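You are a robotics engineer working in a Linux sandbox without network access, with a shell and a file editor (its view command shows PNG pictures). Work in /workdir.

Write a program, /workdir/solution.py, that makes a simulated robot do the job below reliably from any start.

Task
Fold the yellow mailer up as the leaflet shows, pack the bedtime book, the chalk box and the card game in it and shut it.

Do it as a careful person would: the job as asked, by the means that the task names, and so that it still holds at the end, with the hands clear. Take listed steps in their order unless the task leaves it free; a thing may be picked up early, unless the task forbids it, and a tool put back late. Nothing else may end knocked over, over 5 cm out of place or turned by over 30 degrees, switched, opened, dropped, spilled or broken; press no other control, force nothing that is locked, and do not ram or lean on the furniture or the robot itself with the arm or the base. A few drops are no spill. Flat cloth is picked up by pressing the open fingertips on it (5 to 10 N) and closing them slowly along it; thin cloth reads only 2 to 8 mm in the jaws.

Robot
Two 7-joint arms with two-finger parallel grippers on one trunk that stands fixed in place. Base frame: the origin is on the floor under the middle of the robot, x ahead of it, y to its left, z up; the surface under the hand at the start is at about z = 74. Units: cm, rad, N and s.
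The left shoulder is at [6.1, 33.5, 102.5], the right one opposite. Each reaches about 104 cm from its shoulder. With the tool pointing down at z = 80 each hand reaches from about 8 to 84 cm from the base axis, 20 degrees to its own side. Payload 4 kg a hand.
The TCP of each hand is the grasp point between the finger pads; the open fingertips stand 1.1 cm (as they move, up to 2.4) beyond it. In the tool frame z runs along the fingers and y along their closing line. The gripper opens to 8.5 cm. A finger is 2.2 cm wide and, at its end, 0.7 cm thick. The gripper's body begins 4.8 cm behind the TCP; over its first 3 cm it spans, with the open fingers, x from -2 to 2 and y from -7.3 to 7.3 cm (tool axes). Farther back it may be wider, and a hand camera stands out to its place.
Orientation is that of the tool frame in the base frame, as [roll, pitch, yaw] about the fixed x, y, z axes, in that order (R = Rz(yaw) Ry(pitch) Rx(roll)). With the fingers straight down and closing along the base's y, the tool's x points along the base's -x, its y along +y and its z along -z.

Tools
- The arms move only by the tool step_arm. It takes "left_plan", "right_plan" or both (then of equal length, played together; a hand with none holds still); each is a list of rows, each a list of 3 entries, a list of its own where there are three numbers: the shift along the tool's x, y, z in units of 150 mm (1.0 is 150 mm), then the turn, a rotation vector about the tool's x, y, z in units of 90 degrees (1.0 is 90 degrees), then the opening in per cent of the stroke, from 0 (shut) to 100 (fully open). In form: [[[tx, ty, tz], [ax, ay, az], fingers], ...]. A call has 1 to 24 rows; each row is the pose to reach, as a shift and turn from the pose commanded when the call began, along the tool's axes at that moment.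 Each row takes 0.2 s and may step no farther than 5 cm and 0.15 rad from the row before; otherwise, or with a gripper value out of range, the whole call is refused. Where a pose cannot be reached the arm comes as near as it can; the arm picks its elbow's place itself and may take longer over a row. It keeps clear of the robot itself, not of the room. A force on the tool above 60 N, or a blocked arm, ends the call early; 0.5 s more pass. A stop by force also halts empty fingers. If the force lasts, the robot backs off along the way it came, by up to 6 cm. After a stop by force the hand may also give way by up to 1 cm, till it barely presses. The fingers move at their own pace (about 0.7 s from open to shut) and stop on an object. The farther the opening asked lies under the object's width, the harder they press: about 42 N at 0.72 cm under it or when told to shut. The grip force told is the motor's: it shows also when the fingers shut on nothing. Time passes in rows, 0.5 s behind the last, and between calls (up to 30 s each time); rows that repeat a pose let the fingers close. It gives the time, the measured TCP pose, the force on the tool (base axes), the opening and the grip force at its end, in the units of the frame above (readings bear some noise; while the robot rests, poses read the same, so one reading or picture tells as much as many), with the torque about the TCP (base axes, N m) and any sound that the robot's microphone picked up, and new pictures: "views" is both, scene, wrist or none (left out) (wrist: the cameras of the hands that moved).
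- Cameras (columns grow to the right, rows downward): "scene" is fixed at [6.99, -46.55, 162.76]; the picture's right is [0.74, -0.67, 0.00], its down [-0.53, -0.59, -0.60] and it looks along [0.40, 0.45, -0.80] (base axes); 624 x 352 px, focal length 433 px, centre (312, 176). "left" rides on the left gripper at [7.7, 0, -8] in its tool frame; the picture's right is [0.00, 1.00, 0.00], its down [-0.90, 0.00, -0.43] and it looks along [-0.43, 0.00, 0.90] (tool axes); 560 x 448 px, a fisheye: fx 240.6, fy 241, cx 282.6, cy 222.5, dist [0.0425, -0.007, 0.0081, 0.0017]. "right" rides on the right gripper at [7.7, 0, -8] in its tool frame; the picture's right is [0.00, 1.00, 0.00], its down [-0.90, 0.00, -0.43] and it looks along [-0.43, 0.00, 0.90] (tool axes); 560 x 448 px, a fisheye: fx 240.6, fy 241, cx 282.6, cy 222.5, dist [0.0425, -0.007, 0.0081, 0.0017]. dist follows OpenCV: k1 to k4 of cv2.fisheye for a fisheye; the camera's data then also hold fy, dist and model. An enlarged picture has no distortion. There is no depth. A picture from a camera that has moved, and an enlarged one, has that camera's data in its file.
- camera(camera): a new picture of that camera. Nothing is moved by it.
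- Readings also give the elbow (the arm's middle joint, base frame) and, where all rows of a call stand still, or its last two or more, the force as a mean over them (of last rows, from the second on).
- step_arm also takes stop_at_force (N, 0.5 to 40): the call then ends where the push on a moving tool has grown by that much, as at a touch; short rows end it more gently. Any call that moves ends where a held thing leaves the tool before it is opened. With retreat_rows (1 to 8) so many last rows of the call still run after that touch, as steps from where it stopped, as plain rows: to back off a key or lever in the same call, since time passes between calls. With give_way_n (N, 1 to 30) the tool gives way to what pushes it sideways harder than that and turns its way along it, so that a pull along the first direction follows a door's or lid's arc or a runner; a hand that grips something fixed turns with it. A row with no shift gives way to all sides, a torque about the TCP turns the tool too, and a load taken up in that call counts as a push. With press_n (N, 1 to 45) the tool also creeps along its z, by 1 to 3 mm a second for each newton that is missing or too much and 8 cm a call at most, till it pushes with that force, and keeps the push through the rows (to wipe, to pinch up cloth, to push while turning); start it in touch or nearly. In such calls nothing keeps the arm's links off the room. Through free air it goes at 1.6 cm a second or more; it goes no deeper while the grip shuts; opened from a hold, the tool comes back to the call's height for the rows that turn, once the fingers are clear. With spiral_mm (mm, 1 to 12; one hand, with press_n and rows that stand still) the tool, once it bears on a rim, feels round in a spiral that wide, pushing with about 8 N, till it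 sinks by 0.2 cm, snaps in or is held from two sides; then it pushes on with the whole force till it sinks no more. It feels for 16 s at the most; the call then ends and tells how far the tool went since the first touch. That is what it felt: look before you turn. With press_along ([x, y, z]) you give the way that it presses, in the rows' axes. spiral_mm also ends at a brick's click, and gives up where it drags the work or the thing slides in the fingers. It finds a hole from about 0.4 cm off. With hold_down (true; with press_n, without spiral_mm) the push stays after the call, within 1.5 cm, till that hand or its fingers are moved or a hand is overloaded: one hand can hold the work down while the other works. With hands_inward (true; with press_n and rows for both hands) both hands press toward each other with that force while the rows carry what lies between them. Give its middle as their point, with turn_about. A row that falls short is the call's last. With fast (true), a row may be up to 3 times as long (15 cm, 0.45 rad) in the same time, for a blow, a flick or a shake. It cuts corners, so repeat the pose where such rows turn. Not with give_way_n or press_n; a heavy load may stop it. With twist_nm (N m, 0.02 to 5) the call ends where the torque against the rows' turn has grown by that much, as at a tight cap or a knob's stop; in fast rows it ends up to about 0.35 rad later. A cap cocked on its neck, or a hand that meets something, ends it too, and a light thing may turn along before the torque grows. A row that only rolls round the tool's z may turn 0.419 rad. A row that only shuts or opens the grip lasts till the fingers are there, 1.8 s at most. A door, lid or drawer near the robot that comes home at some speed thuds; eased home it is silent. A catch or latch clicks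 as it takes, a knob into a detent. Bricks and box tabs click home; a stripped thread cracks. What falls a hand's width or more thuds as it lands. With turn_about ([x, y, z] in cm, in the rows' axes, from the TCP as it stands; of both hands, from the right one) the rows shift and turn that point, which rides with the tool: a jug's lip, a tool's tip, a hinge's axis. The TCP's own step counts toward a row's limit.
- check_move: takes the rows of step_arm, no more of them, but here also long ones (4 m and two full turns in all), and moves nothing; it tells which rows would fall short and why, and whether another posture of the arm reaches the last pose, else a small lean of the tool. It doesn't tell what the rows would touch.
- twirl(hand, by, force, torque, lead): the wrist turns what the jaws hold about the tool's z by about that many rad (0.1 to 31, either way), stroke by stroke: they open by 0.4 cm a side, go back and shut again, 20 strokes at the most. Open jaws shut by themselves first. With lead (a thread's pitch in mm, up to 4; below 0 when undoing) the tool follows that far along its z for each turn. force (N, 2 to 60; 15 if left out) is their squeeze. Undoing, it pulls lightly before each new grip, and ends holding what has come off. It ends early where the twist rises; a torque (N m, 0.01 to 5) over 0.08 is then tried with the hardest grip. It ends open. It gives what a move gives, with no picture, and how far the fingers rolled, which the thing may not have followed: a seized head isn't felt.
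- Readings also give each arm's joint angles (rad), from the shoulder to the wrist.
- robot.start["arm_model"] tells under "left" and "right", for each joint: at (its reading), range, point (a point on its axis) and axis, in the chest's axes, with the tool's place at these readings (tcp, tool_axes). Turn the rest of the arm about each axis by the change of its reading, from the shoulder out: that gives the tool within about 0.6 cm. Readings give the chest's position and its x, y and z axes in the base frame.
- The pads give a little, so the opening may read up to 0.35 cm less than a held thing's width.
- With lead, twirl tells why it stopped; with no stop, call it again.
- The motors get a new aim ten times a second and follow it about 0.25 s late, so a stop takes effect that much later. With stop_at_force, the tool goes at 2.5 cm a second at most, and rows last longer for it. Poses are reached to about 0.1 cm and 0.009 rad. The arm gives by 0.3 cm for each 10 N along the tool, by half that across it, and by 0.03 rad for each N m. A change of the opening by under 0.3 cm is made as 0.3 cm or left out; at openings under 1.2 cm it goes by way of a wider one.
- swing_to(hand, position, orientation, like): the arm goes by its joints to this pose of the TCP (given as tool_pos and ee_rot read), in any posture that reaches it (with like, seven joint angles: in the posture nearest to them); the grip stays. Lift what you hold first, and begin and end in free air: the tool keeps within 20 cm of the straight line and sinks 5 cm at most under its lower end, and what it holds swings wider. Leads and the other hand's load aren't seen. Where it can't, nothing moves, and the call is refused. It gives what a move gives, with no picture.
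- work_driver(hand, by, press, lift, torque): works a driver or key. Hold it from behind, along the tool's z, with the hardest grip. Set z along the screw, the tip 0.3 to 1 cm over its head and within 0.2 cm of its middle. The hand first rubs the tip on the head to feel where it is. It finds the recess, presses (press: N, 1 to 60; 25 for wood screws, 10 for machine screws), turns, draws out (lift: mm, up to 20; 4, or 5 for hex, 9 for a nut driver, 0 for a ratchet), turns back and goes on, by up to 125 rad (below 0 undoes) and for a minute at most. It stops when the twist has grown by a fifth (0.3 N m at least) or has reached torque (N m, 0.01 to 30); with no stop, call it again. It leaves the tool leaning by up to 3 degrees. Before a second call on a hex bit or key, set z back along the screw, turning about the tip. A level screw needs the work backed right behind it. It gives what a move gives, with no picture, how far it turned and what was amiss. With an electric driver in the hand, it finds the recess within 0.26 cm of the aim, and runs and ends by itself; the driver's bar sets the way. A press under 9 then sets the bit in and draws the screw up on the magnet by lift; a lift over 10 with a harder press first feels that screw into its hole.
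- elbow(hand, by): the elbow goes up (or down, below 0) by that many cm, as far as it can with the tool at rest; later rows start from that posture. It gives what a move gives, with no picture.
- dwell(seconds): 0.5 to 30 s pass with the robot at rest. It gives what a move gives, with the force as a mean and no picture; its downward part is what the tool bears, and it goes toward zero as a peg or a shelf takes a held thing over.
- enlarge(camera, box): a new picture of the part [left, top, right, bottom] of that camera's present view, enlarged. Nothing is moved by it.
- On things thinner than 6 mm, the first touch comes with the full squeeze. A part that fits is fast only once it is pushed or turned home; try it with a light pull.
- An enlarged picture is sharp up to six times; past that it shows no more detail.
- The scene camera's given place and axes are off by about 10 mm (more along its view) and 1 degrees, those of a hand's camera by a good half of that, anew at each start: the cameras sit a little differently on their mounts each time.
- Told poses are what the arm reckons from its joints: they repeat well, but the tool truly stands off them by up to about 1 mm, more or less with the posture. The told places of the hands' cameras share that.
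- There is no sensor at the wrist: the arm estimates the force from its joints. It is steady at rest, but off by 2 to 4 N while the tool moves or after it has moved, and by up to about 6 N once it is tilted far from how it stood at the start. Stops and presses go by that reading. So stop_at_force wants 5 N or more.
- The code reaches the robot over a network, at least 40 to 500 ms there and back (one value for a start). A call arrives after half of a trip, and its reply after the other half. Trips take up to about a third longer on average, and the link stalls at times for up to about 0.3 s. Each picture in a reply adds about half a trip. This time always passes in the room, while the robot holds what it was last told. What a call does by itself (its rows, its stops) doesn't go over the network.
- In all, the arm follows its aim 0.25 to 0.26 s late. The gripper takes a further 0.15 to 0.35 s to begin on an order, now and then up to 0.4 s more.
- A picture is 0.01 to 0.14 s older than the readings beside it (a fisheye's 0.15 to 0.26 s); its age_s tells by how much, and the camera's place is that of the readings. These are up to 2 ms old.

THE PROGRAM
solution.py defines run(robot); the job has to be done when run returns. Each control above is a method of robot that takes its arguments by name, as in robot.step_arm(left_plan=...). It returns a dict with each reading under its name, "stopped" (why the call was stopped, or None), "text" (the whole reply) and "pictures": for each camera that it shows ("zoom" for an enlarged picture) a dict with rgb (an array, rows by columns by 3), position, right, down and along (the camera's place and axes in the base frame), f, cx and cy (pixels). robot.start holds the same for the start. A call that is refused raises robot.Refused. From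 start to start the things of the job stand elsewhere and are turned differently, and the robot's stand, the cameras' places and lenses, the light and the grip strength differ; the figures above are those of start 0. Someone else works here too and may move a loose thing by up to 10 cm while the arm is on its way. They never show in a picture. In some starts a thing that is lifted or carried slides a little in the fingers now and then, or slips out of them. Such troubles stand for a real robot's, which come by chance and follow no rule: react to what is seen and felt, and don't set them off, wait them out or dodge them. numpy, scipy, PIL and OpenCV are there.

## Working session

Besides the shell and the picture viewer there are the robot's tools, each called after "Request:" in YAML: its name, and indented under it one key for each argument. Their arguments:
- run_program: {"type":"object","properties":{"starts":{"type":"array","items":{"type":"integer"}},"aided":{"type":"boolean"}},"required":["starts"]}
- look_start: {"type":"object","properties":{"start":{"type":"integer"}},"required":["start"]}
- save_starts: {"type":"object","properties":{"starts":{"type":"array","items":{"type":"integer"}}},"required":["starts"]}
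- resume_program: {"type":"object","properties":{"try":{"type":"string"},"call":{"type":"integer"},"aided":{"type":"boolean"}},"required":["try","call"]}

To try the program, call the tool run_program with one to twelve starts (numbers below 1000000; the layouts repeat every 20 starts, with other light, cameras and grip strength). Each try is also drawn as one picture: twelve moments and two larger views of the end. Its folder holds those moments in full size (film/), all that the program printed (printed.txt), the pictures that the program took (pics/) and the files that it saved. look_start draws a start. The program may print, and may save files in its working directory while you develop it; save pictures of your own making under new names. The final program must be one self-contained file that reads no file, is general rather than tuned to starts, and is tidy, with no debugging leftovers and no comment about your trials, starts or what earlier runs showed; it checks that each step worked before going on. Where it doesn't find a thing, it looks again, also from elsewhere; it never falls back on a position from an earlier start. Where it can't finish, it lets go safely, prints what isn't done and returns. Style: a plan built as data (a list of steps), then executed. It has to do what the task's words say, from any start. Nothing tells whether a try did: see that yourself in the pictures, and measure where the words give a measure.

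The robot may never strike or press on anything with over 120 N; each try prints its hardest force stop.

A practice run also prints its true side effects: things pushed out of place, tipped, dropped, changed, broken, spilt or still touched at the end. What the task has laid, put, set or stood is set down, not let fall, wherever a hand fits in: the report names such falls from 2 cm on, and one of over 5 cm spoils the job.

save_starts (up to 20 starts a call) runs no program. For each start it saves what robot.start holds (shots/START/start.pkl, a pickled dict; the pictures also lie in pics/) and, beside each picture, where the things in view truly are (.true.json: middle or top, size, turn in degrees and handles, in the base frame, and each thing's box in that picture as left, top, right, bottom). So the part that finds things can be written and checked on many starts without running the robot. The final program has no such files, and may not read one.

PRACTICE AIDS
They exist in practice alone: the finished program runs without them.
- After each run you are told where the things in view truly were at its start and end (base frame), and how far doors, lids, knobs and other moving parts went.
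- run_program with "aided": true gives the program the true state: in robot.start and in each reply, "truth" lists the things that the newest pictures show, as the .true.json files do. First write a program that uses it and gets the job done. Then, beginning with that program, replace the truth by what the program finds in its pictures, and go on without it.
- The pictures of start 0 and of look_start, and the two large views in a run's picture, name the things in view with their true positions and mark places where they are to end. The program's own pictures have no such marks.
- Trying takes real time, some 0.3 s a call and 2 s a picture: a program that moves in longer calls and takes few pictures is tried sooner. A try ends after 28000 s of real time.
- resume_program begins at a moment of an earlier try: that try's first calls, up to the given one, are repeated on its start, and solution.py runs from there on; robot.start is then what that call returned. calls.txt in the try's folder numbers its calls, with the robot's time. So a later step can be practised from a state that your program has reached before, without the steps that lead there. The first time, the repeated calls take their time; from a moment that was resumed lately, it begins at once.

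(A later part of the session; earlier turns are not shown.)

Request:
run_program:
  starts: [401,423,445,467,489,511,533,555,577,599]
  aided: true

```text
start 401: the program ran to its end; ended at 643 s after 291 calls; force stops 0; side effects: none; picture: runs/060_start401/film.png
truly, at the start (base frame, cm): yellow mailer middle [44.3, 11.9, 74.1], turned -118.0 degrees; bedtime book middle [53.2, -39.5, 75.3], turned 109.0 degrees; yellow mailer inside top [44.6, 11.7, 74.3], turned -118.0 degrees; chalk box middle [50.3, -31.2, 75.3], turned 19.0 degrees; card game middle [47.4, -22.9, 75.3], turned 19.0 degrees; gift tray middle [50.3, -31.2, 74.5], turned 19.0 degrees; yellow mailer back wall middle [52.9, 7.2, 74.1], turned to -0.0 degrees (shut 90.0, open 0.0); yellow mailer left back ear middle [58.6, 18.1, 74.1], turned to 0.0 degrees (shut 90.0, open 0.0); yellow mailer lid middle [61.4, 2.6, 74.1], turned to 0.0 degrees (shut 90.0, open 0.0); yellow mailer left outer wall middle [50.7, 23.8, 74.1], turned to 0.0 degrees (shut 90.0, open 0.0); yellow mailer left lid wing middle [66.8, 12.7, 74.1], turned to 0.0 degrees (shut 90.0, open 0.0); yellow mailer right back ear middle [46.9, -3.5, 74.1], turned to 0.0 degrees (shut 90.0, open 0.0); yellow mailer left wall top middle [52.6, 27.3, 74.1], turned to 0.0 degrees (shut 90.0, open 0.0); yellow mailer right lid wing middle [55.9, -7.4, 74.1], turned to 0.0 degrees (shut 90.0, open 0.0); yellow mailer front wall middle [35.7, 16.6, 74.1], turned to 0.0 degrees (shut 90.0, open 0.0); yellow mailer right outer wall middle [37.8, 0.1, 74.1], turned to 0.0 degrees (shut 90.0, open 0.0)
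truly, at the end (base frame, cm): yellow mailer left wall top middle [47.2, 29.9, 81.5], turned to 89.4 degrees (shut 90.0, open 0.0); yellow mailer left outer wall middle [47.2, 30.2, 77.8], turned to 89.6 degrees (shut 90.0, open 0.0); yellow mailer left inner wall middle [47.2, 29.5, 77.9], turned to 90.0 degrees (shut 90.0, open 0.0); yellow mailer left lid wing middle [47.3, 28.8, 78.5], turned to 95.6 degrees (shut 90.0, open 0.0); yellow mailer front wall middle [41.1, 20.3, 77.8], turned to 89.3 degrees (shut 90.0, open 0.0); yellow mailer tuck flap middle [41.4, 20.3, 77.7], turned to 88.5 degrees (shut 90.0, open 0.0); yellow mailer lid middle [47.3, 20.4, 81.2], turned to 91.2 degrees (shut 90.0, open 0.0); yellow mailer right wall top middle [47.4, 10.9, 81.5], turned to 83.5 degrees (shut 90.0, open 0.0); yellow mailer back wall middle [53.4, 20.5, 77.8], turned to 91.0 degrees (shut 90.0, open 0.0); yellow mailer right outer wall middle [47.4, 10.5, 77.8], turned to 89.7 degrees (shut 90.0, open 0.0); yellow mailer right lid wing middle [47.5, 12.0, 78.5], turned to 96.8 degrees (shut 90.0, open 0.0); yellow mailer right inner wall middle [47.4, 11.3, 77.9], turned to 95.9 degrees (shut 90.0, open 0.0); gift tray middle [50.3, -31.2, 74.5], turned 19.0 degrees; mailer leaflet middle [85.9, 2.1, 87.3], turned -89.0 degrees
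truly, parts that move: yellow mailer back wall turns from 90 (shut) to 0 (open) degrees: -0 at the start, -0.1 to 91.1 on the way, 91 at the end; yellow mailer left back ear turns from 90 (shut) to 0 (open) degrees: 0 at the start, -40.1 to 145.5 on the way, 89.6 at the end; yellow mailer lid turns from 90 (shut) to 0 (open) degrees: 0 at the start, -14 to 91.2 on the way, 91.2 at the end; yellow mailer left outer wall turns from 90 (shut) to 0 (open) degrees: 0 at the start, -10.1 to 90.3 on the way, 89.6 at the end; yellow mailer left lid wing turns from 90 (shut) to 0 (open) degrees: 0 at the start, 0 to 161.1 on the way, 95.6 at the end; yellow mailer right back ear turns from 90 (shut) to 0 (open) degrees: 0 at the start, -52.9 to 145.5 on the way, 89.6 at the end; yellow mailer left wall top turns from 90 (shut) to 0 (open) degrees: 0 at the start, -0.6 to 99.7 on the way, 89.4 at the end; yellow mailer right lid wing turns from 90 (shut) to 0 (open) degrees: 0 at the start, -28.3 to 162.8 on the way, 96.8 at the end

start 423: the program ran to its end; ended at 737 s after 293 calls; force stops 0; side effects: none; picture: runs/060_start423/film.png
truly, at the start (base frame, cm): yellow mailer middle [44.0, 18.5, 74.1], turned -79.0 degrees; bedtime book middle [42.8, -20.5, 75.3], turned 27.0 degrees; yellow mailer inside top [44.4, 18.6, 74.3], turned -79.0 degrees; chalk box middle [50.6, -16.5, 75.3], turned -63.0 degrees; card game middle [58.5, -12.6, 75.3], turned -63.0 degrees; gift tray middle [50.6, -16.5, 74.5], turned -63.0 degrees; yellow mailer right inner wall middle [48.0, -2.5, 74.1], turned to 0.0 degrees (shut 90.0, open 0.0); yellow mailer front wall middle [34.4, 16.7, 74.1], turned to 0.0 degrees (shut 90.0, open 0.0); yellow mailer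 right outer wall middle [46.6, 5.3, 74.1], turned to 0.0 degrees (shut 90.0, open 0.0); yellow mailer back wall middle [53.7, 20.4, 74.1], turned to -0.0 degrees (shut 90.0, open 0.0); yellow mailer right front ear middle [36.8, 4.7, 74.1], turned to -0.0 degrees (shut 90.0, open 0.0); yellow mailer right back ear middle [55.8, 8.3, 74.1], turned to 0.0 degrees (shut 90.0, open 0.0); yellow mailer right wall top middle [47.3, 1.4, 74.1], turned to 0.0 degrees (shut 90.0, open 0.0); yellow mailer left outer wall middle [41.5, 31.8, 74.1], turned to 0.0 degrees (shut 90.0, open 0.0); yellow mailer left front ear middle [32.2, 28.8, 74.1], turned to -0.0 degrees (shut 90.0, open 0.0); yellow mailer left back ear middle [51.2, 32.4, 74.1], turned to 0.0 degrees (shut 90.0, open 0.0)
truly, at the end (base frame, cm): yellow mailer left wall top middle [47.5, 30.0, 81.5], turned to 87.0 degrees (shut 90.0, open 0.0); yellow mailer left outer wall middle [47.5, 30.3, 77.8], turned to 89.6 degrees (shut 90.0, open 0.0); yellow mailer left inner wall middle [47.5, 29.6, 77.9], turned to 92.4 degrees (shut 90.0, open 0.0); yellow mailer left lid wing middle [47.7, 28.9, 78.5], turned to 96.6 degrees (shut 90.0, open 0.0); yellow mailer front wall middle [41.3, 20.5, 77.8], turned to 89.4 degrees (shut 90.0, open 0.0); yellow mailer tuck flap middle [41.6, 20.5, 77.7], turned to 88.3 degrees (shut 90.0, open 0.0); yellow mailer lid middle [47.5, 20.5, 81.2], turned to 91.3 degrees (shut 90.0, open 0.0); yellow mailer right wall top middle [47.4, 10.9, 81.5], turned to 85.8 degrees (shut 90.0, open 0.0); yellow mailer back wall middle [53.5, 20.4, 77.8], turned to 90.9 degrees (shut 90.0, open 0.0); yellow mailer right outer wall middle [47.4, 10.6, 77.8], turned to 89.6 degrees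 (shut 90.0, open 0.0); yellow mailer right lid wing middle [47.5, 12.1, 78.5], turned to 96.5 degrees (shut 90.0, open 0.0); yellow mailer right inner wall middle [47.4, 11.3, 77.9], turned to 93.6 degrees (shut 90.0, open 0.0); gift tray middle [50.6, -16.5, 74.5], turned -63.0 degrees
truly, parts that move: yellow mailer right inner wall turns from 90 (shut) to 0 (open) degrees: 0 at the start, 0 to 109.1 on the way, 93.6 at the end; yellow mailer front wall turns from 90 (shut) to 0 (open) degrees: 0 at the start, 0 to 157.1 on the way, 89.4 at the end; yellow mailer right outer wall turns from 90 (shut) to 0 (open) degrees: 0 at the start, 0 to 90.4 on the way, 89.6 at the end; yellow mailer back wall turns from 90 (shut) to 0 (open) degrees: -0 at the start, -0.3 to 91.1 on the way, 90.9 at the end; yellow mailer right front ear turns from 90 (shut) to 0 (open) degrees: -0 at the start, -64.9 to 151.9 on the way, 89.6 at the end; yellow mailer right back ear turns from 90 (shut) to 0 (open) degrees: 0 at the start, -53.4 to 146.1 on the way, 89.6 at the end; yellow mailer right wall top turns from 90 (shut) to 0 (open) degrees: 0 at the start, 0 to 99.6 on the way, 85.8 at the end; yellow mailer left outer wall turns from 90 (shut) to 0 (open) degrees: 0 at the start, -8.3 to 90.1 on the way, 89.6 at the end

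start 445: the program ran to its end; ended at 641 s after 293 calls; force stops 0; side effects: none; picture: runs/060_start445/film.png
truly, at the start (base frame, cm): yellow mailer middle [50.9, 21.0, 74.1], turned -55.0 degrees; bedtime book middle [57.5, -12.5, 75.3], turned -10.0 degrees; yellow mailer inside top [51.2, 21.2, 74.3], turned -55.0 degrees; chalk box middle [66.1, -14.1, 75.3], turned -100.0 degrees; card game middle [74.8, -15.7, 75.3], turned -100.0 degrees; yellow mailer left back ear middle [51.7, 36.6, 74.1], turned to 0.0 degrees (shut 90.0, open 0.0); yellow mailer back wall middle [58.9, 26.6, 74.1], turned to -0.0 degrees (shut 90.0, open 0.0); yellow mailer left outer wall middle [43.1, 32.0, 74.1], turned to 0.0 degrees (shut 90.0, open 0.0); yellow mailer left lid wing middle [60.2, 41.5, 74.1], turned to 0.0 degrees (shut 90.0, open 0.0); yellow mailer left wall top middle [40.8, 35.3, 74.1], turned to 0.0 degrees (shut 90.0, open 0.0); yellow mailer lid middle [66.8, 32.1, 74.1], turned to 0.0 degrees (shut 90.0, open 0.0); gift tray middle [66.1, -14.1, 74.5], turned -100.0 degrees; yellow mailer left inner wall middle [38.6, 38.5, 74.1], turned to 0.0 degrees (shut 90.0, open 0.0); yellow mailer left front ear middle [35.9, 25.4, 74.1], turned to -0.0 degrees (shut 90.0, open 0.0); yellow mailer front wall middle [42.9, 15.3, 74.1], turned to 0.0 degrees (shut 90.0, open 0.0); yellow mailer right back ear middle [65.8, 16.5, 74.1], turned to 0.0 degrees (shut 90.0, open 0.0)
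truly, at the end (base frame, cm): yellow mailer left wall top middle [47.5, 30.1, 81.5], turned to 89.0 degrees (shut 90.0, open 0.0); yellow mailer left outer wall middle [47.5, 30.4, 77.8], turned to 89.6 degrees (shut 90.0, open 0.0); yellow mailer left inner wall middle [47.5, 29.7, 77.9], turned to 90.4 degrees (shut 90.0, open 0.0); yellow mailer left lid wing middle [47.6, 29.0, 78.5], turned to 95.8 degrees (shut 90.0, open 0.0); yellow mailer front wall middle [41.2, 20.6, 77.8], turned to 89.3 degrees (shut 90.0, open 0.0); yellow mailer tuck flap middle [41.5, 20.6, 77.7], turned to 88.5 degrees (shut 90.0, open 0.0); yellow mailer lid middle [47.4, 20.5, 81.2], turned to 91.2 degrees (shut 90.0, open 0.0); yellow mailer right wall top middle [47.3, 11.0, 81.5], turned to 86.1 degrees (shut 90.0, open 0.0); yellow mailer back wall middle [53.5, 20.5, 77.8], turned to 91.0 degrees (shut 90.0, open 0.0); yellow mailer right outer wall middle [47.3, 10.7, 77.8], turned to 89.6 degrees (shut 90.0, open 0.0); yellow mailer right lid wing middle [47.4, 12.1, 78.5], turned to 96.3 degrees (shut 90.0, open 0.0); yellow mailer right inner wall middle [47.3, 11.4, 77.9], turned to 93.3 degrees (shut 90.0, open 0.0); gift tray middle [66.1, -14.1, 74.5], turned -100.0 degrees
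truly, parts that move: yellow mailer left back ear turns from 90 (shut) to 0 (open) degrees: 0 at the start, -34.6 to 144.8 on the way, 89.6 at the end; yellow mailer back wall turns from 90 (shut) to 0 (open) degrees: -0 at the start, -0.2 to 91.1 on the way, 91 at the end; yellow mailer left outer wall turns from 90 (shut) to 0 (open) degrees: 0 at the start, -10.2 to 90.3 on the way, 89.6 at the end; yellow mailer left lid wing turns from 90 (shut) to 0 (open) degrees: 0 at the start, 0 to 161 on the way, 95.8 at the end; yellow mailer left wall top turns from 90 (shut) to 0 (open) degrees: 0 at the start, -0.7 to 99.6 on the way, 89 at the end; yellow mailer lid turns from 90 (shut) to 0 (open) degrees: 0 at the start, -13.8 to 91.2 on the way, 91.2 at the end; yellow mailer left inner wall turns from 90 (shut) to 0 (open) degrees: 0 at the start, 0 to 110.4 on the way, 90.4 at the end; yellow mailer left front ear turns from 90 (shut) to 0 (open) degrees: -0 at the start, -66.2 to 152.9 on the way, 89.5 at the end

start 467: the program ran to its end; ended at 637 s after 293 calls; force stops 0; side effects: none; picture: runs/060_start467/film.png
truly, at the start (base frame, cm): yellow mailer middle [52.5, 11.3, 74.1], turned -85.0 degrees; bedtime book middle [60.5, -25.4, 75.3], turned -1.0 degrees; yellow mailer inside top [52.9, 11.3, 74.3], turned -85.0 degrees; chalk box middle [69.3, -25.5, 75.3], turned -91.0 degrees; card game middle [78.1, -25.7, 75.3], turned -91.0 degrees; yellow mailer left outer wall middle [51.3, 24.7, 74.1], turned to 0.0 degrees (shut 90.0, open 0.0); yellow mailer left wall top middle [50.9, 28.7, 74.1], turned to 0.0 degrees (shut 90.0, open 0.0); yellow mailer left front ear middle [41.7, 22.6, 74.1], turned to -0.0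 degrees (shut 90.0, open 0.0); gift tray middle [69.3, -25.5, 74.5], turned -91.0 degrees; yellow mailer left back ear middle [61.0, 24.4, 74.1], turned to 0.0 degrees (shut 90.0, open 0.0); yellow mailer front wall middle [42.8, 10.4, 74.1], turned to 0.0 degrees (shut 90.0, open 0.0); yellow mailer left inner wall middle [50.5, 32.6, 74.1], turned to 0.0 degrees (shut 90.0, open 0.0); yellow mailer back wall middle [62.3, 12.2, 74.1], turned to -0.0 degrees (shut 90.0, open 0.0); yellow mailer right inner wall middle [54.4, -10.1, 74.1], turned to 0.0 degrees (shut 90.0, open 0.0); yellow mailer right wall top middle [54.1, -6.2, 74.1], turned to 0.0 degrees (shut 90.0, open 0.0); yellow mailer left lid wing middle [70.8, 24.4, 74.1], turned to 0.0 degrees (shut 90.0, open 0.0)
truly, at the end (base frame, cm): yellow mailer left wall top middle [47.0, 30.1, 81.4], turned to 90.7 degrees (shut 90.0, open 0.0); yellow mailer left outer wall middle [47.0, 30.4, 77.8], turned to 89.6 degrees (shut 90.0, open 0.0); yellow mailer left inner wall middle [47.0, 29.7, 77.8], turned to 88.8 degrees (shut 90.0, open 0.0); yellow mailer left lid wing middle [47.1, 28.9, 78.5], turned to 96.5 degrees (shut 90.0, open 0.0); yellow mailer front wall middle [40.9, 20.5, 77.8], turned to 89.3 degrees (shut 90.0, open 0.0); yellow mailer tuck flap middle [41.2, 20.5, 77.7], turned to 88.5 degrees (shut 90.0, open 0.0); yellow mailer lid middle [47.1, 20.5, 81.2], turned to 91.2 degrees (shut 90.0, open 0.0); yellow mailer right wall top middle [47.2, 11.0, 81.5], turned to 87.8 degrees (shut 90.0, open 0.0); yellow mailer back wall middle [53.2, 20.6, 77.8], turned to 91.0 degrees (shut 90.0, open 0.0); yellow mailer right outer wall middle [47.2, 10.7, 77.8], turned to 89.6 degrees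 (shut 90.0, open 0.0); yellow mailer right lid wing middle [47.3, 12.1, 78.5], turned to 96.2 degrees (shut 90.0, open 0.0); yellow mailer right inner wall middle [47.2, 11.4, 77.9], turned to 91.6 degrees (shut 90.0, open 0.0); gift tray middle [69.3, -25.5, 74.5], turned -91.0 degrees
truly, parts that move: yellow mailer left outer wall turns from 90 (shut) to 0 (open) degrees: 0 at the start, -2.4 to 90.3 on the way, 89.6 at the end; yellow mailer left wall top turns from 90 (shut) to 0 (open) degrees: 0 at the start, -0.6 to 99.6 on the way, 90.7 at the end; yellow mailer left front ear turns from 90 (shut) to 0 (open) degrees: -0 at the start, -64.2 to 152 on the way, 89.5 at the end; yellow mailer left back ear turns from 90 (shut) to 0 (open) degrees: 0 at the start, -41.6 to 143.3 on the way, 89.6 at the end; yellow mailer front wall turns from 90 (shut) to 0 (open) degrees: 0 at the start, 0 to 156.9 on the way, 89.3 at the end; yellow mailer left inner wall turns from 90 (shut) to 0 (open) degrees: 0 at the start, 0 to 109.2 on the way, 88.8 at the end; yellow mailer back wall turns from 90 (shut) to 0 (open) degrees: -0 at the start, -0.1 to 91.1 on the way, 91 at the end; yellow mailer right inner wall turns from 90 (shut) to 0 (open) degrees: 0 at the start, 0 to 109.6 on the way, 91.6 at the end

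start 489: the program ran to its end; ended at 701 s after 291 calls; force stops 0; side effects: none; picture: runs/060_start489/film.png
truly, at the start (base frame, cm): yellow mailer middle [47.4, 17.8, 74.1], turned -91.0 degrees; bedtime book middle [53.2, -14.8, 75.3], turned -48.0 degrees; yellow mailer inside top [47.8, 17.8, 74.3], turned -91.0 degrees; chalk box middle [59.1, -21.3, 75.3], turned -138.0 degrees; card game middle [65.0, -27.8, 75.3], turned -138.0 degrees; yellow mailer left outer wall middle [47.5, 31.3, 74.1], turned to 0.0 degrees (shut 90.0, open 0.0); yellow mailer left back ear middle [57.2, 30.0, 74.1], turned to 0.0 degrees (shut 90.0, open 0.0); yellow mailer back wall middle [57.2, 17.7, 74.1], turned to -0.0 degrees (shut 90.0, open 0.0); yellow mailer left wall top middle [47.6, 35.3, 74.1], turned to 0.0 degrees (shut 90.0, open 0.0); yellow mailer left front ear middle [37.8, 30.2, 74.1], turned to -0.0 degrees (shut 90.0, open 0.0); yellow mailer front wall middle [37.6, 17.9, 74.1], turned to 0.0 degrees (shut 90.0, open 0.0); yellow mailer left inner wall middle [47.6, 39.2, 74.1], turned to 0.0 degrees (shut 90.0, open 0.0); yellow mailer right inner wall middle [47.2, -3.6, 74.1], turned to 0.0 degrees (shut 90.0, open 0.0); gift tray middle [59.1, -21.3, 74.5], turned -138.0 degrees; yellow mailer left lid wing middle [67.0, 29.1, 74.1], turned to 0.0 degrees (shut 90.0, open 0.0); yellow mailer right wall top middle [47.2, 0.3, 74.1], turned to 0.0 degrees (shut 90.0, open 0.0)
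truly, at the end (base frame, cm): yellow mailer left wall top middle [47.3, 30.2, 81.5], turned to 90.3 degrees (shut 90.0, open 0.0); yellow mailer left outer wall middle [47.3, 30.5, 77.8], turned to 89.6 degrees (shut 90.0, open 0.0); yellow mailer left inner wall middle [47.3, 29.8, 77.8], turned to 89.1 degrees (shut 90.0, open 0.0); yellow mailer left lid wing middle [47.4, 29.0, 78.5], turned to 96.6 degrees (shut 90.0, open 0.0); yellow mailer front wall middle [41.2, 20.6, 77.8], turned to 89.3 degrees (shut 90.0, open 0.0); yellow mailer tuck flap middle [41.5, 20.6, 77.7], turned to 88.5 degrees (shut 90.0, open 0.0); yellow mailer lid middle [47.5, 20.7, 81.2], turned to 91.2 degrees (shut 90.0, open 0.0); yellow mailer right wall top middle [47.6, 11.1, 81.5], turned to 86.0 degrees (shut 90.0, open 0.0); yellow mailer back wall middle [53.5, 20.8, 77.8], turned to 91.0 degrees (shut 90.0, open 0.0); yellow mailer right outer wall middle [47.6, 10.8, 77.8], turned to 89.6 degrees (shut 90.0, open 0.0); yellow mailer right lid wing middle [47.7, 12.2, 78.5], turned to 95.7 degrees (shut 90.0, open 0.0); yellow mailer right inner wall middle [47.6, 11.5, 77.9], turned to 93.4 degrees (shut 90.0, open 0.0); gift tray middle [59.1, -21.3, 74.5], turned -138.0 degrees
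truly, parts that move: yellow mailer left outer wall turns from 90 (shut) to 0 (open) degrees: 0 at the start, -10.9 to 90.3 on the way, 89.6 at the end; yellow mailer left back ear turns from 90 (shut) to 0 (open) degrees: 0 at the start, -40.1 to 146.1 on the way, 89.6 at the end; yellow mailer back wall turns from 90 (shut) to 0 (open) degrees: -0 at the start, -0.3 to 91.1 on the way, 91 at the end; yellow mailer left wall top turns from 90 (shut) to 0 (open) degrees: 0 at the start, -0.8 to 99.6 on the way, 90.3 at the end; yellow mailer left front ear turns from 90 (shut) to 0 (open) degrees: -0 at the start, -61.1 to 156.1 on the way, 89.5 at the end; yellow mailer front wall turns from 90 (shut) to 0 (open) degrees: 0 at the start, 0 to 155.9 on the way, 89.3 at the end; yellow mailer left inner wall turns from 90 (shut) to 0 (open) degrees: 0 at the start, 0 to 107.8 on the way, 89.1 at the end; yellow mailer right inner wall turns from 90 (shut) to 0 (open) degrees: 0 at the start, 0 to 110.4 on the way, 93.4 at the end

start 511: the program ran to its end; ended at 691 s after 291 calls; force stops 0; side effects: none; picture: runs/060_start511/film.png
truly, at the start (base frame, cm): yellow mailer middle [51.1, 26.1, 74.1], turned -133.0 degrees; bedtime book middle [65.0, -14.9, 75.3], turned 169.0 degrees; yellow mailer inside top [51.4, 25.9, 74.3], turned -133.0 degrees; chalk box middle [56.4, -13.2, 75.3], turned 79.0 degrees; card game middle [47.8, -11.5, 75.3], turned 79.0 degrees; gift tray middle [56.4, -13.2, 74.5], turned 79.0 degrees; yellow mailer front wall middle [44.0, 32.8, 74.1], turned to 0.0 degrees (shut 90.0, open 0.0); yellow mailer right front ear middle [35.7, 23.7, 74.1], turned to -0.0 degrees (shut 90.0, open 0.0); yellow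 mailer left front ear middle [52.4, 41.7, 74.1], turned to -0.0 degrees (shut 90.0, open 0.0); yellow mailer right outer wall middle [42.0, 16.2, 74.1], turned to 0.0 degrees (shut 90.0, open 0.0); yellow mailer right lid wing middle [57.6, 4.5, 74.1], turned to 0.0 degrees (shut 90.0, open 0.0); yellow mailer left outer wall middle [60.3, 36.0, 74.1], turned to 0.0 degrees (shut 90.0, open 0.0); yellow mailer back wall middle [58.3, 19.5, 74.1], turned to -0.0 degrees (shut 90.0, open 0.0); yellow mailer right wall top middle [39.2, 13.3, 74.1], turned to 0.0 degrees (shut 90.0, open 0.0); yellow mailer left wall top middle [63.0, 39.0, 74.1], turned to 0.0 degrees (shut 90.0, open 0.0); yellow mailer right back ear middle [49.9, 10.6, 74.1], turned to 0.0 degrees (shut 90.0, open 0.0)
truly, at the end (base frame, cm): yellow mailer left wall top middle [46.8, 29.9, 81.4], turned to 90.8 degrees (shut 90.0, open 0.0); yellow mailer left outer wall middle [46.8, 30.3, 77.8], turned to 89.6 degrees (shut 90.0, open 0.0); yellow mailer left inner wall middle [46.8, 29.6, 77.8], turned to 88.6 degrees (shut 90.0, open 0.0); yellow mailer left lid wing middle [46.9, 28.8, 78.5], turned to 96.5 degrees (shut 90.0, open 0.0); yellow mailer front wall middle [40.8, 20.3, 77.8], turned to 89.3 degrees (shut 90.0, open 0.0); yellow mailer tuck flap middle [41.1, 20.3, 77.7], turned to 88.5 degrees (shut 90.0, open 0.0); yellow mailer lid middle [47.0, 20.4, 81.2], turned to 91.2 degrees (shut 90.0, open 0.0); yellow mailer right wall top middle [47.1, 10.9, 81.5], turned to 87.7 degrees (shut 90.0, open 0.0); yellow mailer back wall middle [53.1, 20.5, 77.8], turned to 91.0 degrees (shut 90.0, open 0.0); yellow mailer right outer wall middle [47.1, 10.6, 77.8], turned to 89.6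 degrees (shut 90.0, open 0.0); yellow mailer right lid wing middle [47.2, 12.0, 78.5], turned to 96.2 degrees (shut 90.0, open 0.0); yellow mailer right inner wall middle [47.1, 11.3, 77.9], turned to 91.8 degrees (shut 90.0, open 0.0); gift tray middle [56.4, -13.2, 74.5], turned 79.0 degrees
truly, parts that move: yellow mailer front wall turns from 90 (shut) to 0 (open) degrees: 0 at the start, 0 to 156.2 on the way, 89.3 at the end; yellow mailer right front ear turns from 90 (shut) to 0 (open) degrees: -0 at the start, -62.1 to 152.2 on the way, 89.5 at the end; yellow mailer left front ear turns from 90 (shut) to 0 (open) degrees: -0 at the start, -62.1 to 154.6 on the way, 89.6 at the end; yellow mailer right outer wall turns from 90 (shut) to 0 (open) degrees: 0 at the start, 0 to 90.4 on the way, 89.6 at the end; yellow mailer right lid wing turns from 90 (shut) to 0 (open) degrees: 0 at the start, -27.7 to 162.2 on the way, 96.2 at the end; yellow mailer left outer wall turns from 90 (shut) to 0 (open) degrees: 0 at the start, -2.6 to 90.3 on the way, 89.6 at the end; yellow mailer back wall turns from 90 (shut) to 0 (open) degrees: -0 at the start, -0.2 to 91.1 on the way, 91 at the end; yellow mailer right wall top turns from 90 (shut) to 0 (open) degrees: 0 at the start, 0 to 99.3 on the way, 87.7 at the end

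start 533: the program ran to its end; ended at 733 s after 293 calls; force stops 0; side effects: none; picture: runs/060_start533/film.png
truly, at the start (base frame, cm): yellow mailer middle [41.3, 15.1, 74.1], turned -125.0 degrees; bedtime book middle [31.9, -20.4, 75.3], turned -62.0 degrees; yellow mailer inside top [41.7, 14.9, 74.3], turned -125.0 degrees; chalk box middle [36.0, -28.2, 75.3], turned -152.0 degrees; card game middle [40.1, -36.0, 75.3], turned -152.0 degrees; yellow mailer back wall middle [49.4, 9.5, 74.1], turned to -0.0 degrees (shut 90.0, open 0.0); gift tray middle [36.0, -28.2, 74.5], turned -152.0 degrees; yellow mailer right back ear middle [42.3, -0.5, 74.1], turned to 0.0 degrees (shut 90.0, open 0.0); yellow mailer right outer wall middle [33.6, 4.0, 74.1], turned to 0.0 degrees (shut 90.0, open 0.0); yellow mailer lid middle [57.3, 4.1, 74.1], turned to -0.0 degrees (shut 90.0, open 0.0); yellow mailer right lid wing middle [50.8, -5.4, 74.1], turned to 0.0 degrees (shut 90.0, open 0.0); yellow mailer right wall top middle [31.4, 0.8, 74.1], turned to 0.0 degrees (shut 90.0, open 0.0); yellow mailer left back ear middle [56.3, 19.7, 74.1], turned to 0.0 degrees (shut 90.0, open 0.0); yellow mailer front wall middle [33.3, 20.7, 74.1], turned to 0.0 degrees (shut 90.0, open 0.0); yellow mailer right inner wall middle [29.1, -2.5, 74.1], turned to 0.0 degrees (shut 90.0, open 0.0); yellow mailer right front ear middle [26.4, 10.6, 74.1], turned to -0.0 degrees (shut 90.0, open 0.0)
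truly, at the end (base frame, cm): yellow mailer left wall top middle [47.1, 29.9, 81.4], turned to 90.5 degrees (shut 90.0, open 0.0); yellow mailer left outer wall middle [47.1, 30.2, 77.8], turned to 89.6 degrees (shut 90.0, open 0.0); yellow mailer left inner wall middle [47.1, 29.5, 77.8], turned to 89.0 degrees (shut 90.0, open 0.0); yellow mailer left lid wing middle [47.2, 28.8, 78.5], turned to 95.0 degrees (shut 90.0, open 0.0); yellow mailer front wall middle [41.1, 20.3, 77.8], turned to 89.3 degrees (shut 90.0, open 0.0); yellow mailer tuck flap middle [41.4, 20.3, 77.7], turned to 88.5 degrees (shut 90.0, open 0.0); yellow mailer lid middle [47.3, 20.4, 81.2], turned to 91.2 degrees (shut 90.0, open 0.0); yellow mailer right wall top middle [47.4, 10.8, 81.5], turned to 88.7 degrees (shut 90.0, open 0.0); yellow mailer back wall middle [53.3, 20.5, 77.8], turned to 91.0 degrees (shut 90.0, open 0.0); yellow mailer right outer wall middle [47.4, 10.5, 77.8], turned to 89.6 degrees (shut 90.0, open 0.0); yellow mailer right lid wing middle [47.5, 12.0, 78.5], turned to 96.1 degrees (shut 90.0, open 0.0); yellow mailer right inner wall middle [47.4, 11.2, 77.9], turned to 90.8 degrees (shut 90.0, open 0.0); gift tray middle [36.0, -28.2, 74.5], turned -152.0 degrees
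truly, parts that move: yellow mailer back wall turns from 90 (shut) to 0 (open) degrees: -0 at the start, -0.2 to 97 on the way, 91 at the end; yellow mailer right back ear turns from 90 (shut) to 0 (open) degrees: 0 at the start, -52 to 146.3 on the way, 89.6 at the end; yellow mailer right outer wall turns from 90 (shut) to 0 (open) degrees: 0 at the start, 0 to 90.3 on the way, 89.6 at the end; yellow mailer lid turns from 90 (shut) to 0 (open) degrees: -0 at the start, -14.6 to 91.2 on the way, 91.2 at the end; yellow mailer right lid wing turns from 90 (shut) to 0 (open) degrees: 0 at the start, -26.9 to 162.1 on the way, 96.1 at the end; yellow mailer right wall top turns from 90 (shut) to 0 (open) degrees: 0 at the start, 0 to 99.6 on the way, 88.7 at the end; yellow mailer left back ear turns from 90 (shut) to 0 (open) degrees: 0 at the start, -43 to 144.2 on the way, 89.6 at the end; yellow mailer front wall turns from 90 (shut) to 0 (open) degrees: 0 at the start, 0 to 157.4 on the way, 89.3 at the end

start 555: the program ran to its end; ended at 728 s after 291 calls; force stops 0; side effects: none; picture: runs/060_start555/film.png
truly, at the start (base frame, cm): yellow mailer middle [39.4, 11.7, 74.1], turned -80.0 degrees; bedtime book middle [57.4, -15.2, 75.3], turned -134.0 degrees; yellow mailer inside top [39.8, 11.8, 74.3], turned -80.0 degrees; chalk box middle [51.3, -21.5, 75.3], turned 136.0 degrees; card game middle [45.2, -27.9, 75.3], turned 136.0 degrees; gift tray middle [51.3, -21.5, 74.5], turned 136.0 degrees; yellow mailer right inner wall middle [43.3, -9.3, 74.1], turned to 0.0 degrees (shut 90.0, open 0.0); yellow mailer right wall top middle [42.6, -5.5, 74.1], turned to 0.0 degrees (shut 90.0, open 0.0); yellow mailer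 right outer wall middle [41.9, -1.5, 74.1], turned to 0.0 degrees (shut 90.0, open 0.0); yellow mailer back wall middle [49.1, 13.5, 74.1], turned to -0.0 degrees (shut 90.0, open 0.0); yellow mailer left back ear middle [46.7, 25.5, 74.1], turned to 0.0 degrees (shut 90.0, open 0.0); yellow mailer left outer wall middle [37.0, 25.0, 74.1], turned to 0.0 degrees (shut 90.0, open 0.0); yellow mailer right back ear middle [51.1, 1.4, 74.1], turned to 0.0 degrees (shut 90.0, open 0.0); yellow mailer left wall top middle [36.3, 28.9, 74.1], turned to 0.0 degrees (shut 90.0, open 0.0); yellow mailer front wall middle [29.8, 10.0, 74.1], turned to 0.0 degrees (shut 90.0, open 0.0); yellow mailer left front ear middle [27.7, 22.0, 74.1], turned to -0.0 degrees (shut 90.0, open 0.0)
truly, at the end (base frame, cm): yellow mailer left wall top middle [47.2, 30.1, 81.5], turned to 86.6 degrees (shut 90.0, open 0.0); yellow mailer left outer wall middle [47.2, 30.4, 77.8], turned to 89.6 degrees (shut 90.0, open 0.0); yellow mailer left inner wall middle [47.2, 29.7, 77.9], turned to 92.8 degrees (shut 90.0, open 0.0); yellow mailer left lid wing middle [47.3, 29.0, 78.5], turned to 95.4 degrees (shut 90.0, open 0.0); yellow mailer front wall middle [40.9, 20.6, 77.8], turned to 89.3 degrees (shut 90.0, open 0.0); yellow mailer tuck flap middle [41.2, 20.6, 77.7], turned to 88.5 degrees (shut 90.0, open 0.0); yellow mailer lid middle [47.1, 20.5, 81.2], turned to 91.2 degrees (shut 90.0, open 0.0); yellow mailer right wall top middle [47.1, 11.0, 81.5], turned to 89.4 degrees (shut 90.0, open 0.0); yellow mailer back wall middle [53.2, 20.5, 77.8], turned to 91.0 degrees (shut 90.0, open 0.0); yellow mailer right outer wall middle [47.1, 10.7, 77.8], turned to 89.6 degrees (shut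 90.0, open 0.0); yellow mailer right lid wing middle [47.2, 12.1, 78.5], turned to 95.9 degrees (shut 90.0, open 0.0); yellow mailer right inner wall middle [47.1, 11.4, 77.9], turned to 90.0 degrees (shut 90.0, open 0.0); gift tray middle [51.3, -21.5, 74.5], turned 136.0 degrees
truly, parts that move: yellow mailer right inner wall turns from 90 (shut) to 0 (open) degrees: 0 at the start, 0 to 109 on the way, 90 at the end; yellow mailer right wall top turns from 90 (shut) to 0 (open) degrees: 0 at the start, 0 to 99.7 on the way, 89.4 at the end; yellow mailer right outer wall turns from 90 (shut) to 0 (open) degrees: 0 at the start, 0 to 90.4 on the way, 89.6 at the end; yellow mailer back wall turns from 90 (shut) to 0 (open) degrees: -0 at the start, -0 to 91.1 on the way, 91 at the end; yellow mailer left back ear turns from 90 (shut) to 0 (open) degrees: 0 at the start, -43.6 to 142.5 on the way, 89.6 at the end; yellow mailer left outer wall turns from 90 (shut) to 0 (open) degrees: 0 at the start, -5.6 to 90.3 on the way, 89.6 at the end; yellow mailer right back ear turns from 90 (shut) to 0 (open) degrees: 0 at the start, -52.2 to 146.1 on the way, 89.6 at the end; yellow mailer left wall top turns from 90 (shut) to 0 (open) degrees: 0 at the start, -0.6 to 99.3 on the way, 86.6 at the end

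start 577: the program ran to its end; ended at 628 s after 293 calls; force stops 0; side effects: none; picture: runs/060_start577/film.png
truly, at the start (base frame, cm): yellow mailer middle [42.2, 24.0, 74.1], turned -28.0 degrees; bedtime book middle [31.2, -19.7, 75.3], turned 12.0 degrees; yellow mailer inside top [42.4, 24.4, 74.3], turned -28.0 degrees; chalk box middle [39.8, -17.9, 75.3], turned -78.0 degrees; card game middle [48.4, -16.1, 75.3], turned -78.0 degrees; gift tray middle [39.8, -17.9, 74.5], turned -78.0 degrees; yellow mailer back wall middle [46.8, 32.7, 74.1], turned to -0.0 degrees (shut 90.0, open 0.0); yellow mailer right back ear middle [57.5, 26.8, 74.1], turned to 0.0 degrees (shut 90.0, open 0.0); yellow mailer right outer wall middle [54.1, 17.7, 74.1], turned to 0.0 degrees (shut 90.0, open 0.0); yellow mailer right wall top middle [57.6, 15.8, 74.1], turned to 0.0 degrees (shut 90.0, open 0.0); yellow mailer front wall middle [37.6, 15.4, 74.1], turned to 0.0 degrees (shut 90.0, open 0.0); yellow mailer lid middle [51.3, 41.2, 74.1], turned to 0.0 degrees (shut 90.0, open 0.0); yellow mailer left back ear middle [35.9, 38.3, 74.1], turned to 0.0 degrees (shut 90.0, open 0.0); yellow mailer right front ear middle [48.5, 9.7, 74.1], turned to -0.0 degrees (shut 90.0, open 0.0); yellow mailer right lid wing middle [61.4, 35.8, 74.1], turned to 0.0 degrees (shut 90.0, open 0.0); yellow mailer left outer wall middle [30.2, 30.3, 74.1], turned to -0.0 degrees (shut 90.0, open 0.0)
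truly, at the end (base frame, cm): yellow mailer left wall top middle [47.1, 30.1, 81.5], turned to 88.0 degrees (shut 90.0, open 0.0); yellow mailer left outer wall middle [47.1, 30.4, 77.8], turned to 89.6 degrees (shut 90.0, open 0.0); yellow mailer left inner wall middle [47.1, 29.7, 77.9], turned to 91.4 degrees (shut 90.0, open 0.0); yellow mailer left lid wing middle [47.2, 29.0, 78.5], turned to 95.9 degrees (shut 90.0, open 0.0); yellow mailer front wall middle [41.0, 20.5, 77.8], turned to 89.3 degrees (shut 90.0, open 0.0); yellow mailer tuck flap middle [41.3, 20.5, 77.7], turned to 88.4 degrees (shut 90.0, open 0.0); yellow mailer lid middle [47.2, 20.6, 81.2], turned to 91.2 degrees (shut 90.0, open 0.0); yellow mailer right wall top middle [47.3, 11.0, 81.5], turned to 88.4 degrees (shut 90.0, open 0.0); yellow mailer back wall middle [53.3, 20.6, 77.8], turned to 91.0 degrees (shut 90.0, open 0.0); yellow mailer right outer wall middle [47.3, 10.7, 77.8], turned to 89.6 degrees (shut 90.0, open 0.0); yellow mailer right lid wing middle [47.4, 12.2, 78.5], turned to 96.0 degrees (shut 90.0, open 0.0); yellow mailer right inner wall middle [47.3, 11.4, 77.9], turned to 91.0 degrees (shut 90.0, open 0.0); gift tray middle [39.8, -17.9, 74.5], turned -78.0 degrees
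truly, parts that move: yellow mailer back wall turns from 90 (shut) to 0 (open) degrees: -0 at the start, -0 to 91.1 on the way, 91 at the end; yellow mailer right back ear turns from 90 (shut) to 0 (open) degrees: 0 at the start, -51.2 to 145.5 on the way, 89.6 at the end; yellow mailer right outer wall turns from 90 (shut) to 0 (open) degrees: 0 at the start, 0 to 90.4 on the way, 89.6 at the end; yellow mailer right wall top turns from 90 (shut) to 0 (open) degrees: 0 at the start, 0 to 99.5 on the way, 88.4 at the end; yellow mailer front wall turns from 90 (shut) to 0 (open) degrees: 0 at the start, 0 to 157.3 on the way, 89.3 at the end; yellow mailer lid turns from 90 (shut) to 0 (open) degrees: 0 at the start, -13.9 to 91.2 on the way, 91.2 at the end; yellow mailer left back ear turns from 90 (shut) to 0 (open) degrees: 0 at the start, -40.5 to 145.6 on the way, 89.6 at the end; yellow mailer right front ear turns from 90 (shut) to 0 (open) degrees: -0 at the start, -65.5 to 154.8 on the way, 89.5 at the end

start 599: the program ran to its end; ended at 642 s after 291 calls; force stops 0; side effects: none; picture: runs/060_start599/film.png
truly, at the start (base frame, cm): yellow mailer middle [45.2, 12.7, 74.1], turned -32.0 degrees; bedtime book middle [56.6, -41.6, 75.3], turned 90.0 degrees; yellow mailer inside top [45.4, 13.0, 74.3], turned -32.0 degrees; chalk box middle [56.6, -32.8, 75.3], turned 0.0 degrees; card game middle [56.6, -24.0, 75.3], turned 0.0 degrees; gift tray middle [56.6, -32.8, 74.5], turned 0.0 degrees; yellow mailer front wall middle [40.0, 4.4, 74.1], turned to 0.0 degrees (shut 90.0, open 0.0); yellow mailer back wall middle [50.5, 21.0, 74.1], turned to -0.0 degrees (shut 90.0, open 0.0); yellow mailer right outer wall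 middle [56.7, 5.5, 74.1], turned to 0.0 degrees (shut 90.0, open 0.0); yellow mailer right front ear middle [50.5, -2.1, 74.1], turned to -0.0 degrees (shut 90.0, open 0.0); yellow mailer left outer wall middle [33.8, 19.8, 74.1], turned to -0.0 degrees (shut 90.0, open 0.0); yellow mailer left front ear middle [29.7, 11.0, 74.1], turned to -0.0 degrees (shut 90.0, open 0.0); yellow mailer right back ear middle [60.8, 14.3, 74.1], turned to 0.0 degrees (shut 90.0, open 0.0); yellow mailer right wall top middle [60.0, 3.4, 74.1], turned to 0.0 degrees (shut 90.0, open 0.0); yellow mailer left back ear middle [40.0, 27.4, 74.1], turned to 0.0 degrees (shut 90.0, open 0.0); yellow mailer left wall top middle [30.4, 22.0, 74.1], turned to 0.0 degrees (shut 90.0, open 0.0)
truly, at the end (base frame, cm): yellow mailer middle [47.3, 20.3, 74.1], turned -90.0 degrees; yellow mailer left wall top middle [47.3, 29.8, 81.5], turned to 86.8 degrees (shut 90.0, open 0.0); yellow mailer left outer wall middle [47.3, 30.2, 77.8], turned to 89.6 degrees (shut 90.0, open 0.0); yellow mailer left inner wall middle [47.3, 29.5, 77.9], turned to 92.7 degrees (shut 90.0, open 0.0); yellow mailer left lid wing middle [47.4, 28.8, 78.5], turned to 95.4 degrees (shut 90.0, open 0.0); yellow mailer front wall middle [41.1, 20.3, 77.8], turned to 89.3 degrees (shut 90.0, open 0.0); yellow mailer tuck flap middle [41.4, 20.3, 77.7], turned to 88.5 degrees (shut 90.0, open 0.0); yellow mailer lid middle [47.3, 20.3, 81.2], turned to 91.2 degrees (shut 90.0, open 0.0); yellow mailer right wall top middle [47.3, 10.8, 81.5], turned to 88.1 degrees (shut 90.0, open 0.0); yellow mailer back wall middle [53.4, 20.3, 77.8], turned to 91.0 degrees (shut 90.0, open 0.0); yellow mailer right outer wall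 middle [47.3, 10.5, 77.8], turned to 89.6 degrees (shut 90.0, open 0.0); yellow mailer right lid wing middle [47.4, 11.9, 78.5], turned to 96.0 degrees (shut 90.0, open 0.0); yellow mailer right inner wall middle [47.3, 11.2, 77.9], turned to 91.3 degrees (shut 90.0, open 0.0); gift tray middle [56.6, -32.8, 74.5], turned 0.0 degrees
truly, parts that move: yellow mailer front wall turns from 90 (shut) to 0 (open) degrees: 0 at the start, 0 to 156.7 on the way, 89.3 at the end; yellow mailer back wall turns from 90 (shut) to 0 (open) degrees: -0 at the start, -0 to 91.1 on the way, 91 at the end; yellow mailer right outer wall turns from 90 (shut) to 0 (open) degrees: 0 at the start, 0 to 90.3 on the way, 89.6 at the end; yellow mailer right front ear turns from 90 (shut) to 0 (open) degrees: -0 at the start, -63.8 to 155.1 on the way, 89.6 at the end; yellow mailer left outer wall turns from 90 (shut) to 0 (open) degrees: -0 at the start, -8.7 to 90.3 on the way, 89.6 at the end; yellow mailer left front ear turns from 90 (shut) to 0 (open) degrees: -0 at the start, -63.8 to 155.6 on the way, 89.6 at the end; yellow mailer right back ear turns from 90 (shut) to 0 (open) degrees: 0 at the start, -53.3 to 146 on the way, 89.6 at the end; yellow mailer right wall top turns from 90 (shut) to 0 (open) degrees: 0 at the start, 0 to 99.4 on the way, 88.1 at the end
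```

```bash
cd /workdir && ./sm 060 2>&1 | tail -60; cat final.sh; ./final.sh; wc solution.py
```

```text
== runs/060_start401/ [289] t642
The mailer is folded, packed and shut.
== runs/060_start423/ [291] t735
The mailer is folded, packed and shut.
== runs/060_start445/ [291] t641
[277] tuck_in:27 ['stopped in row 10 (left hand): the held thing left the tool
The mailer is folded, packed and shut.
== runs/060_start467/ [291] t637
[277] tuck_in:27 ['stopped in row 10 (left hand): the held thing left the tool
The mailer is folded, packed and shut.
== runs/060_start489/ [289] t700
The mailer is folded, packed and shut.
== runs/060_start511/ [289] t690
The mailer is folded, packed and shut.
== runs/060_start533/ [291] t732
[118] fold_side:12 ['stopped in row 3 (right hand): the held thing left the tool
The mailer is folded, packed and shut.
== runs/060_start555/ [289] t727
The mailer is folded, packed and shut.
== runs/060_start577/ [291] t628
The mailer is folded, packed and shut.
== runs/060_start599/ [289] t642
The mailer is folded, packed and shut.
#!/bin/sh
cat src/p[1-8]*.py > solution.py
python3 - <<'PY'
import ast,re,collections
s=open('solution.py').read(); t=ast.parse(s)
words=collections.Counter(re.findall(r'\w+',s))
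for n in ast.walk(t):
    if isinstance(n,(ast.FunctionDef,ast.ClassDef)) and words[n.name]<2 and not n.name.startswith('__') and n.name!='run': print('unused def',n.name)
    if isinstance(n,ast.Name) and isinstance(n.ctx,ast.Store) and words[n.id]<2: print('unused name',n.id)
    if isinstance(n,ast.FunctionDef):
        st={x.id for x in ast.walk(n) if isinstance(x,ast.Name) and isinstance(x.ctx,ast.Store)}|{a.arg for a in n.args.args}
        ld={x.id for x in ast.walk(n) if isinstance(x,ast.Name) and isinstance(x.ctx,ast.Load)}
        if st-ld-{'_','self'}: print('unused local',n.name,st-ld-{'_','self'})
    if isinstance(n,(ast.Import,ast.ImportFrom)):
        for a in n.names:
            if words[a.asname or a.name]<2: print('unused import',a.name)
print(len(s.split('\n')),'lines; longest',max(map(len,s.split('\n'))),'; truth' in s or 'truth' in s, 'open(' in s)
exec(s,{})
PY
1420 lines; longest 120 False False
 1419  7886 63911 solution.py
```

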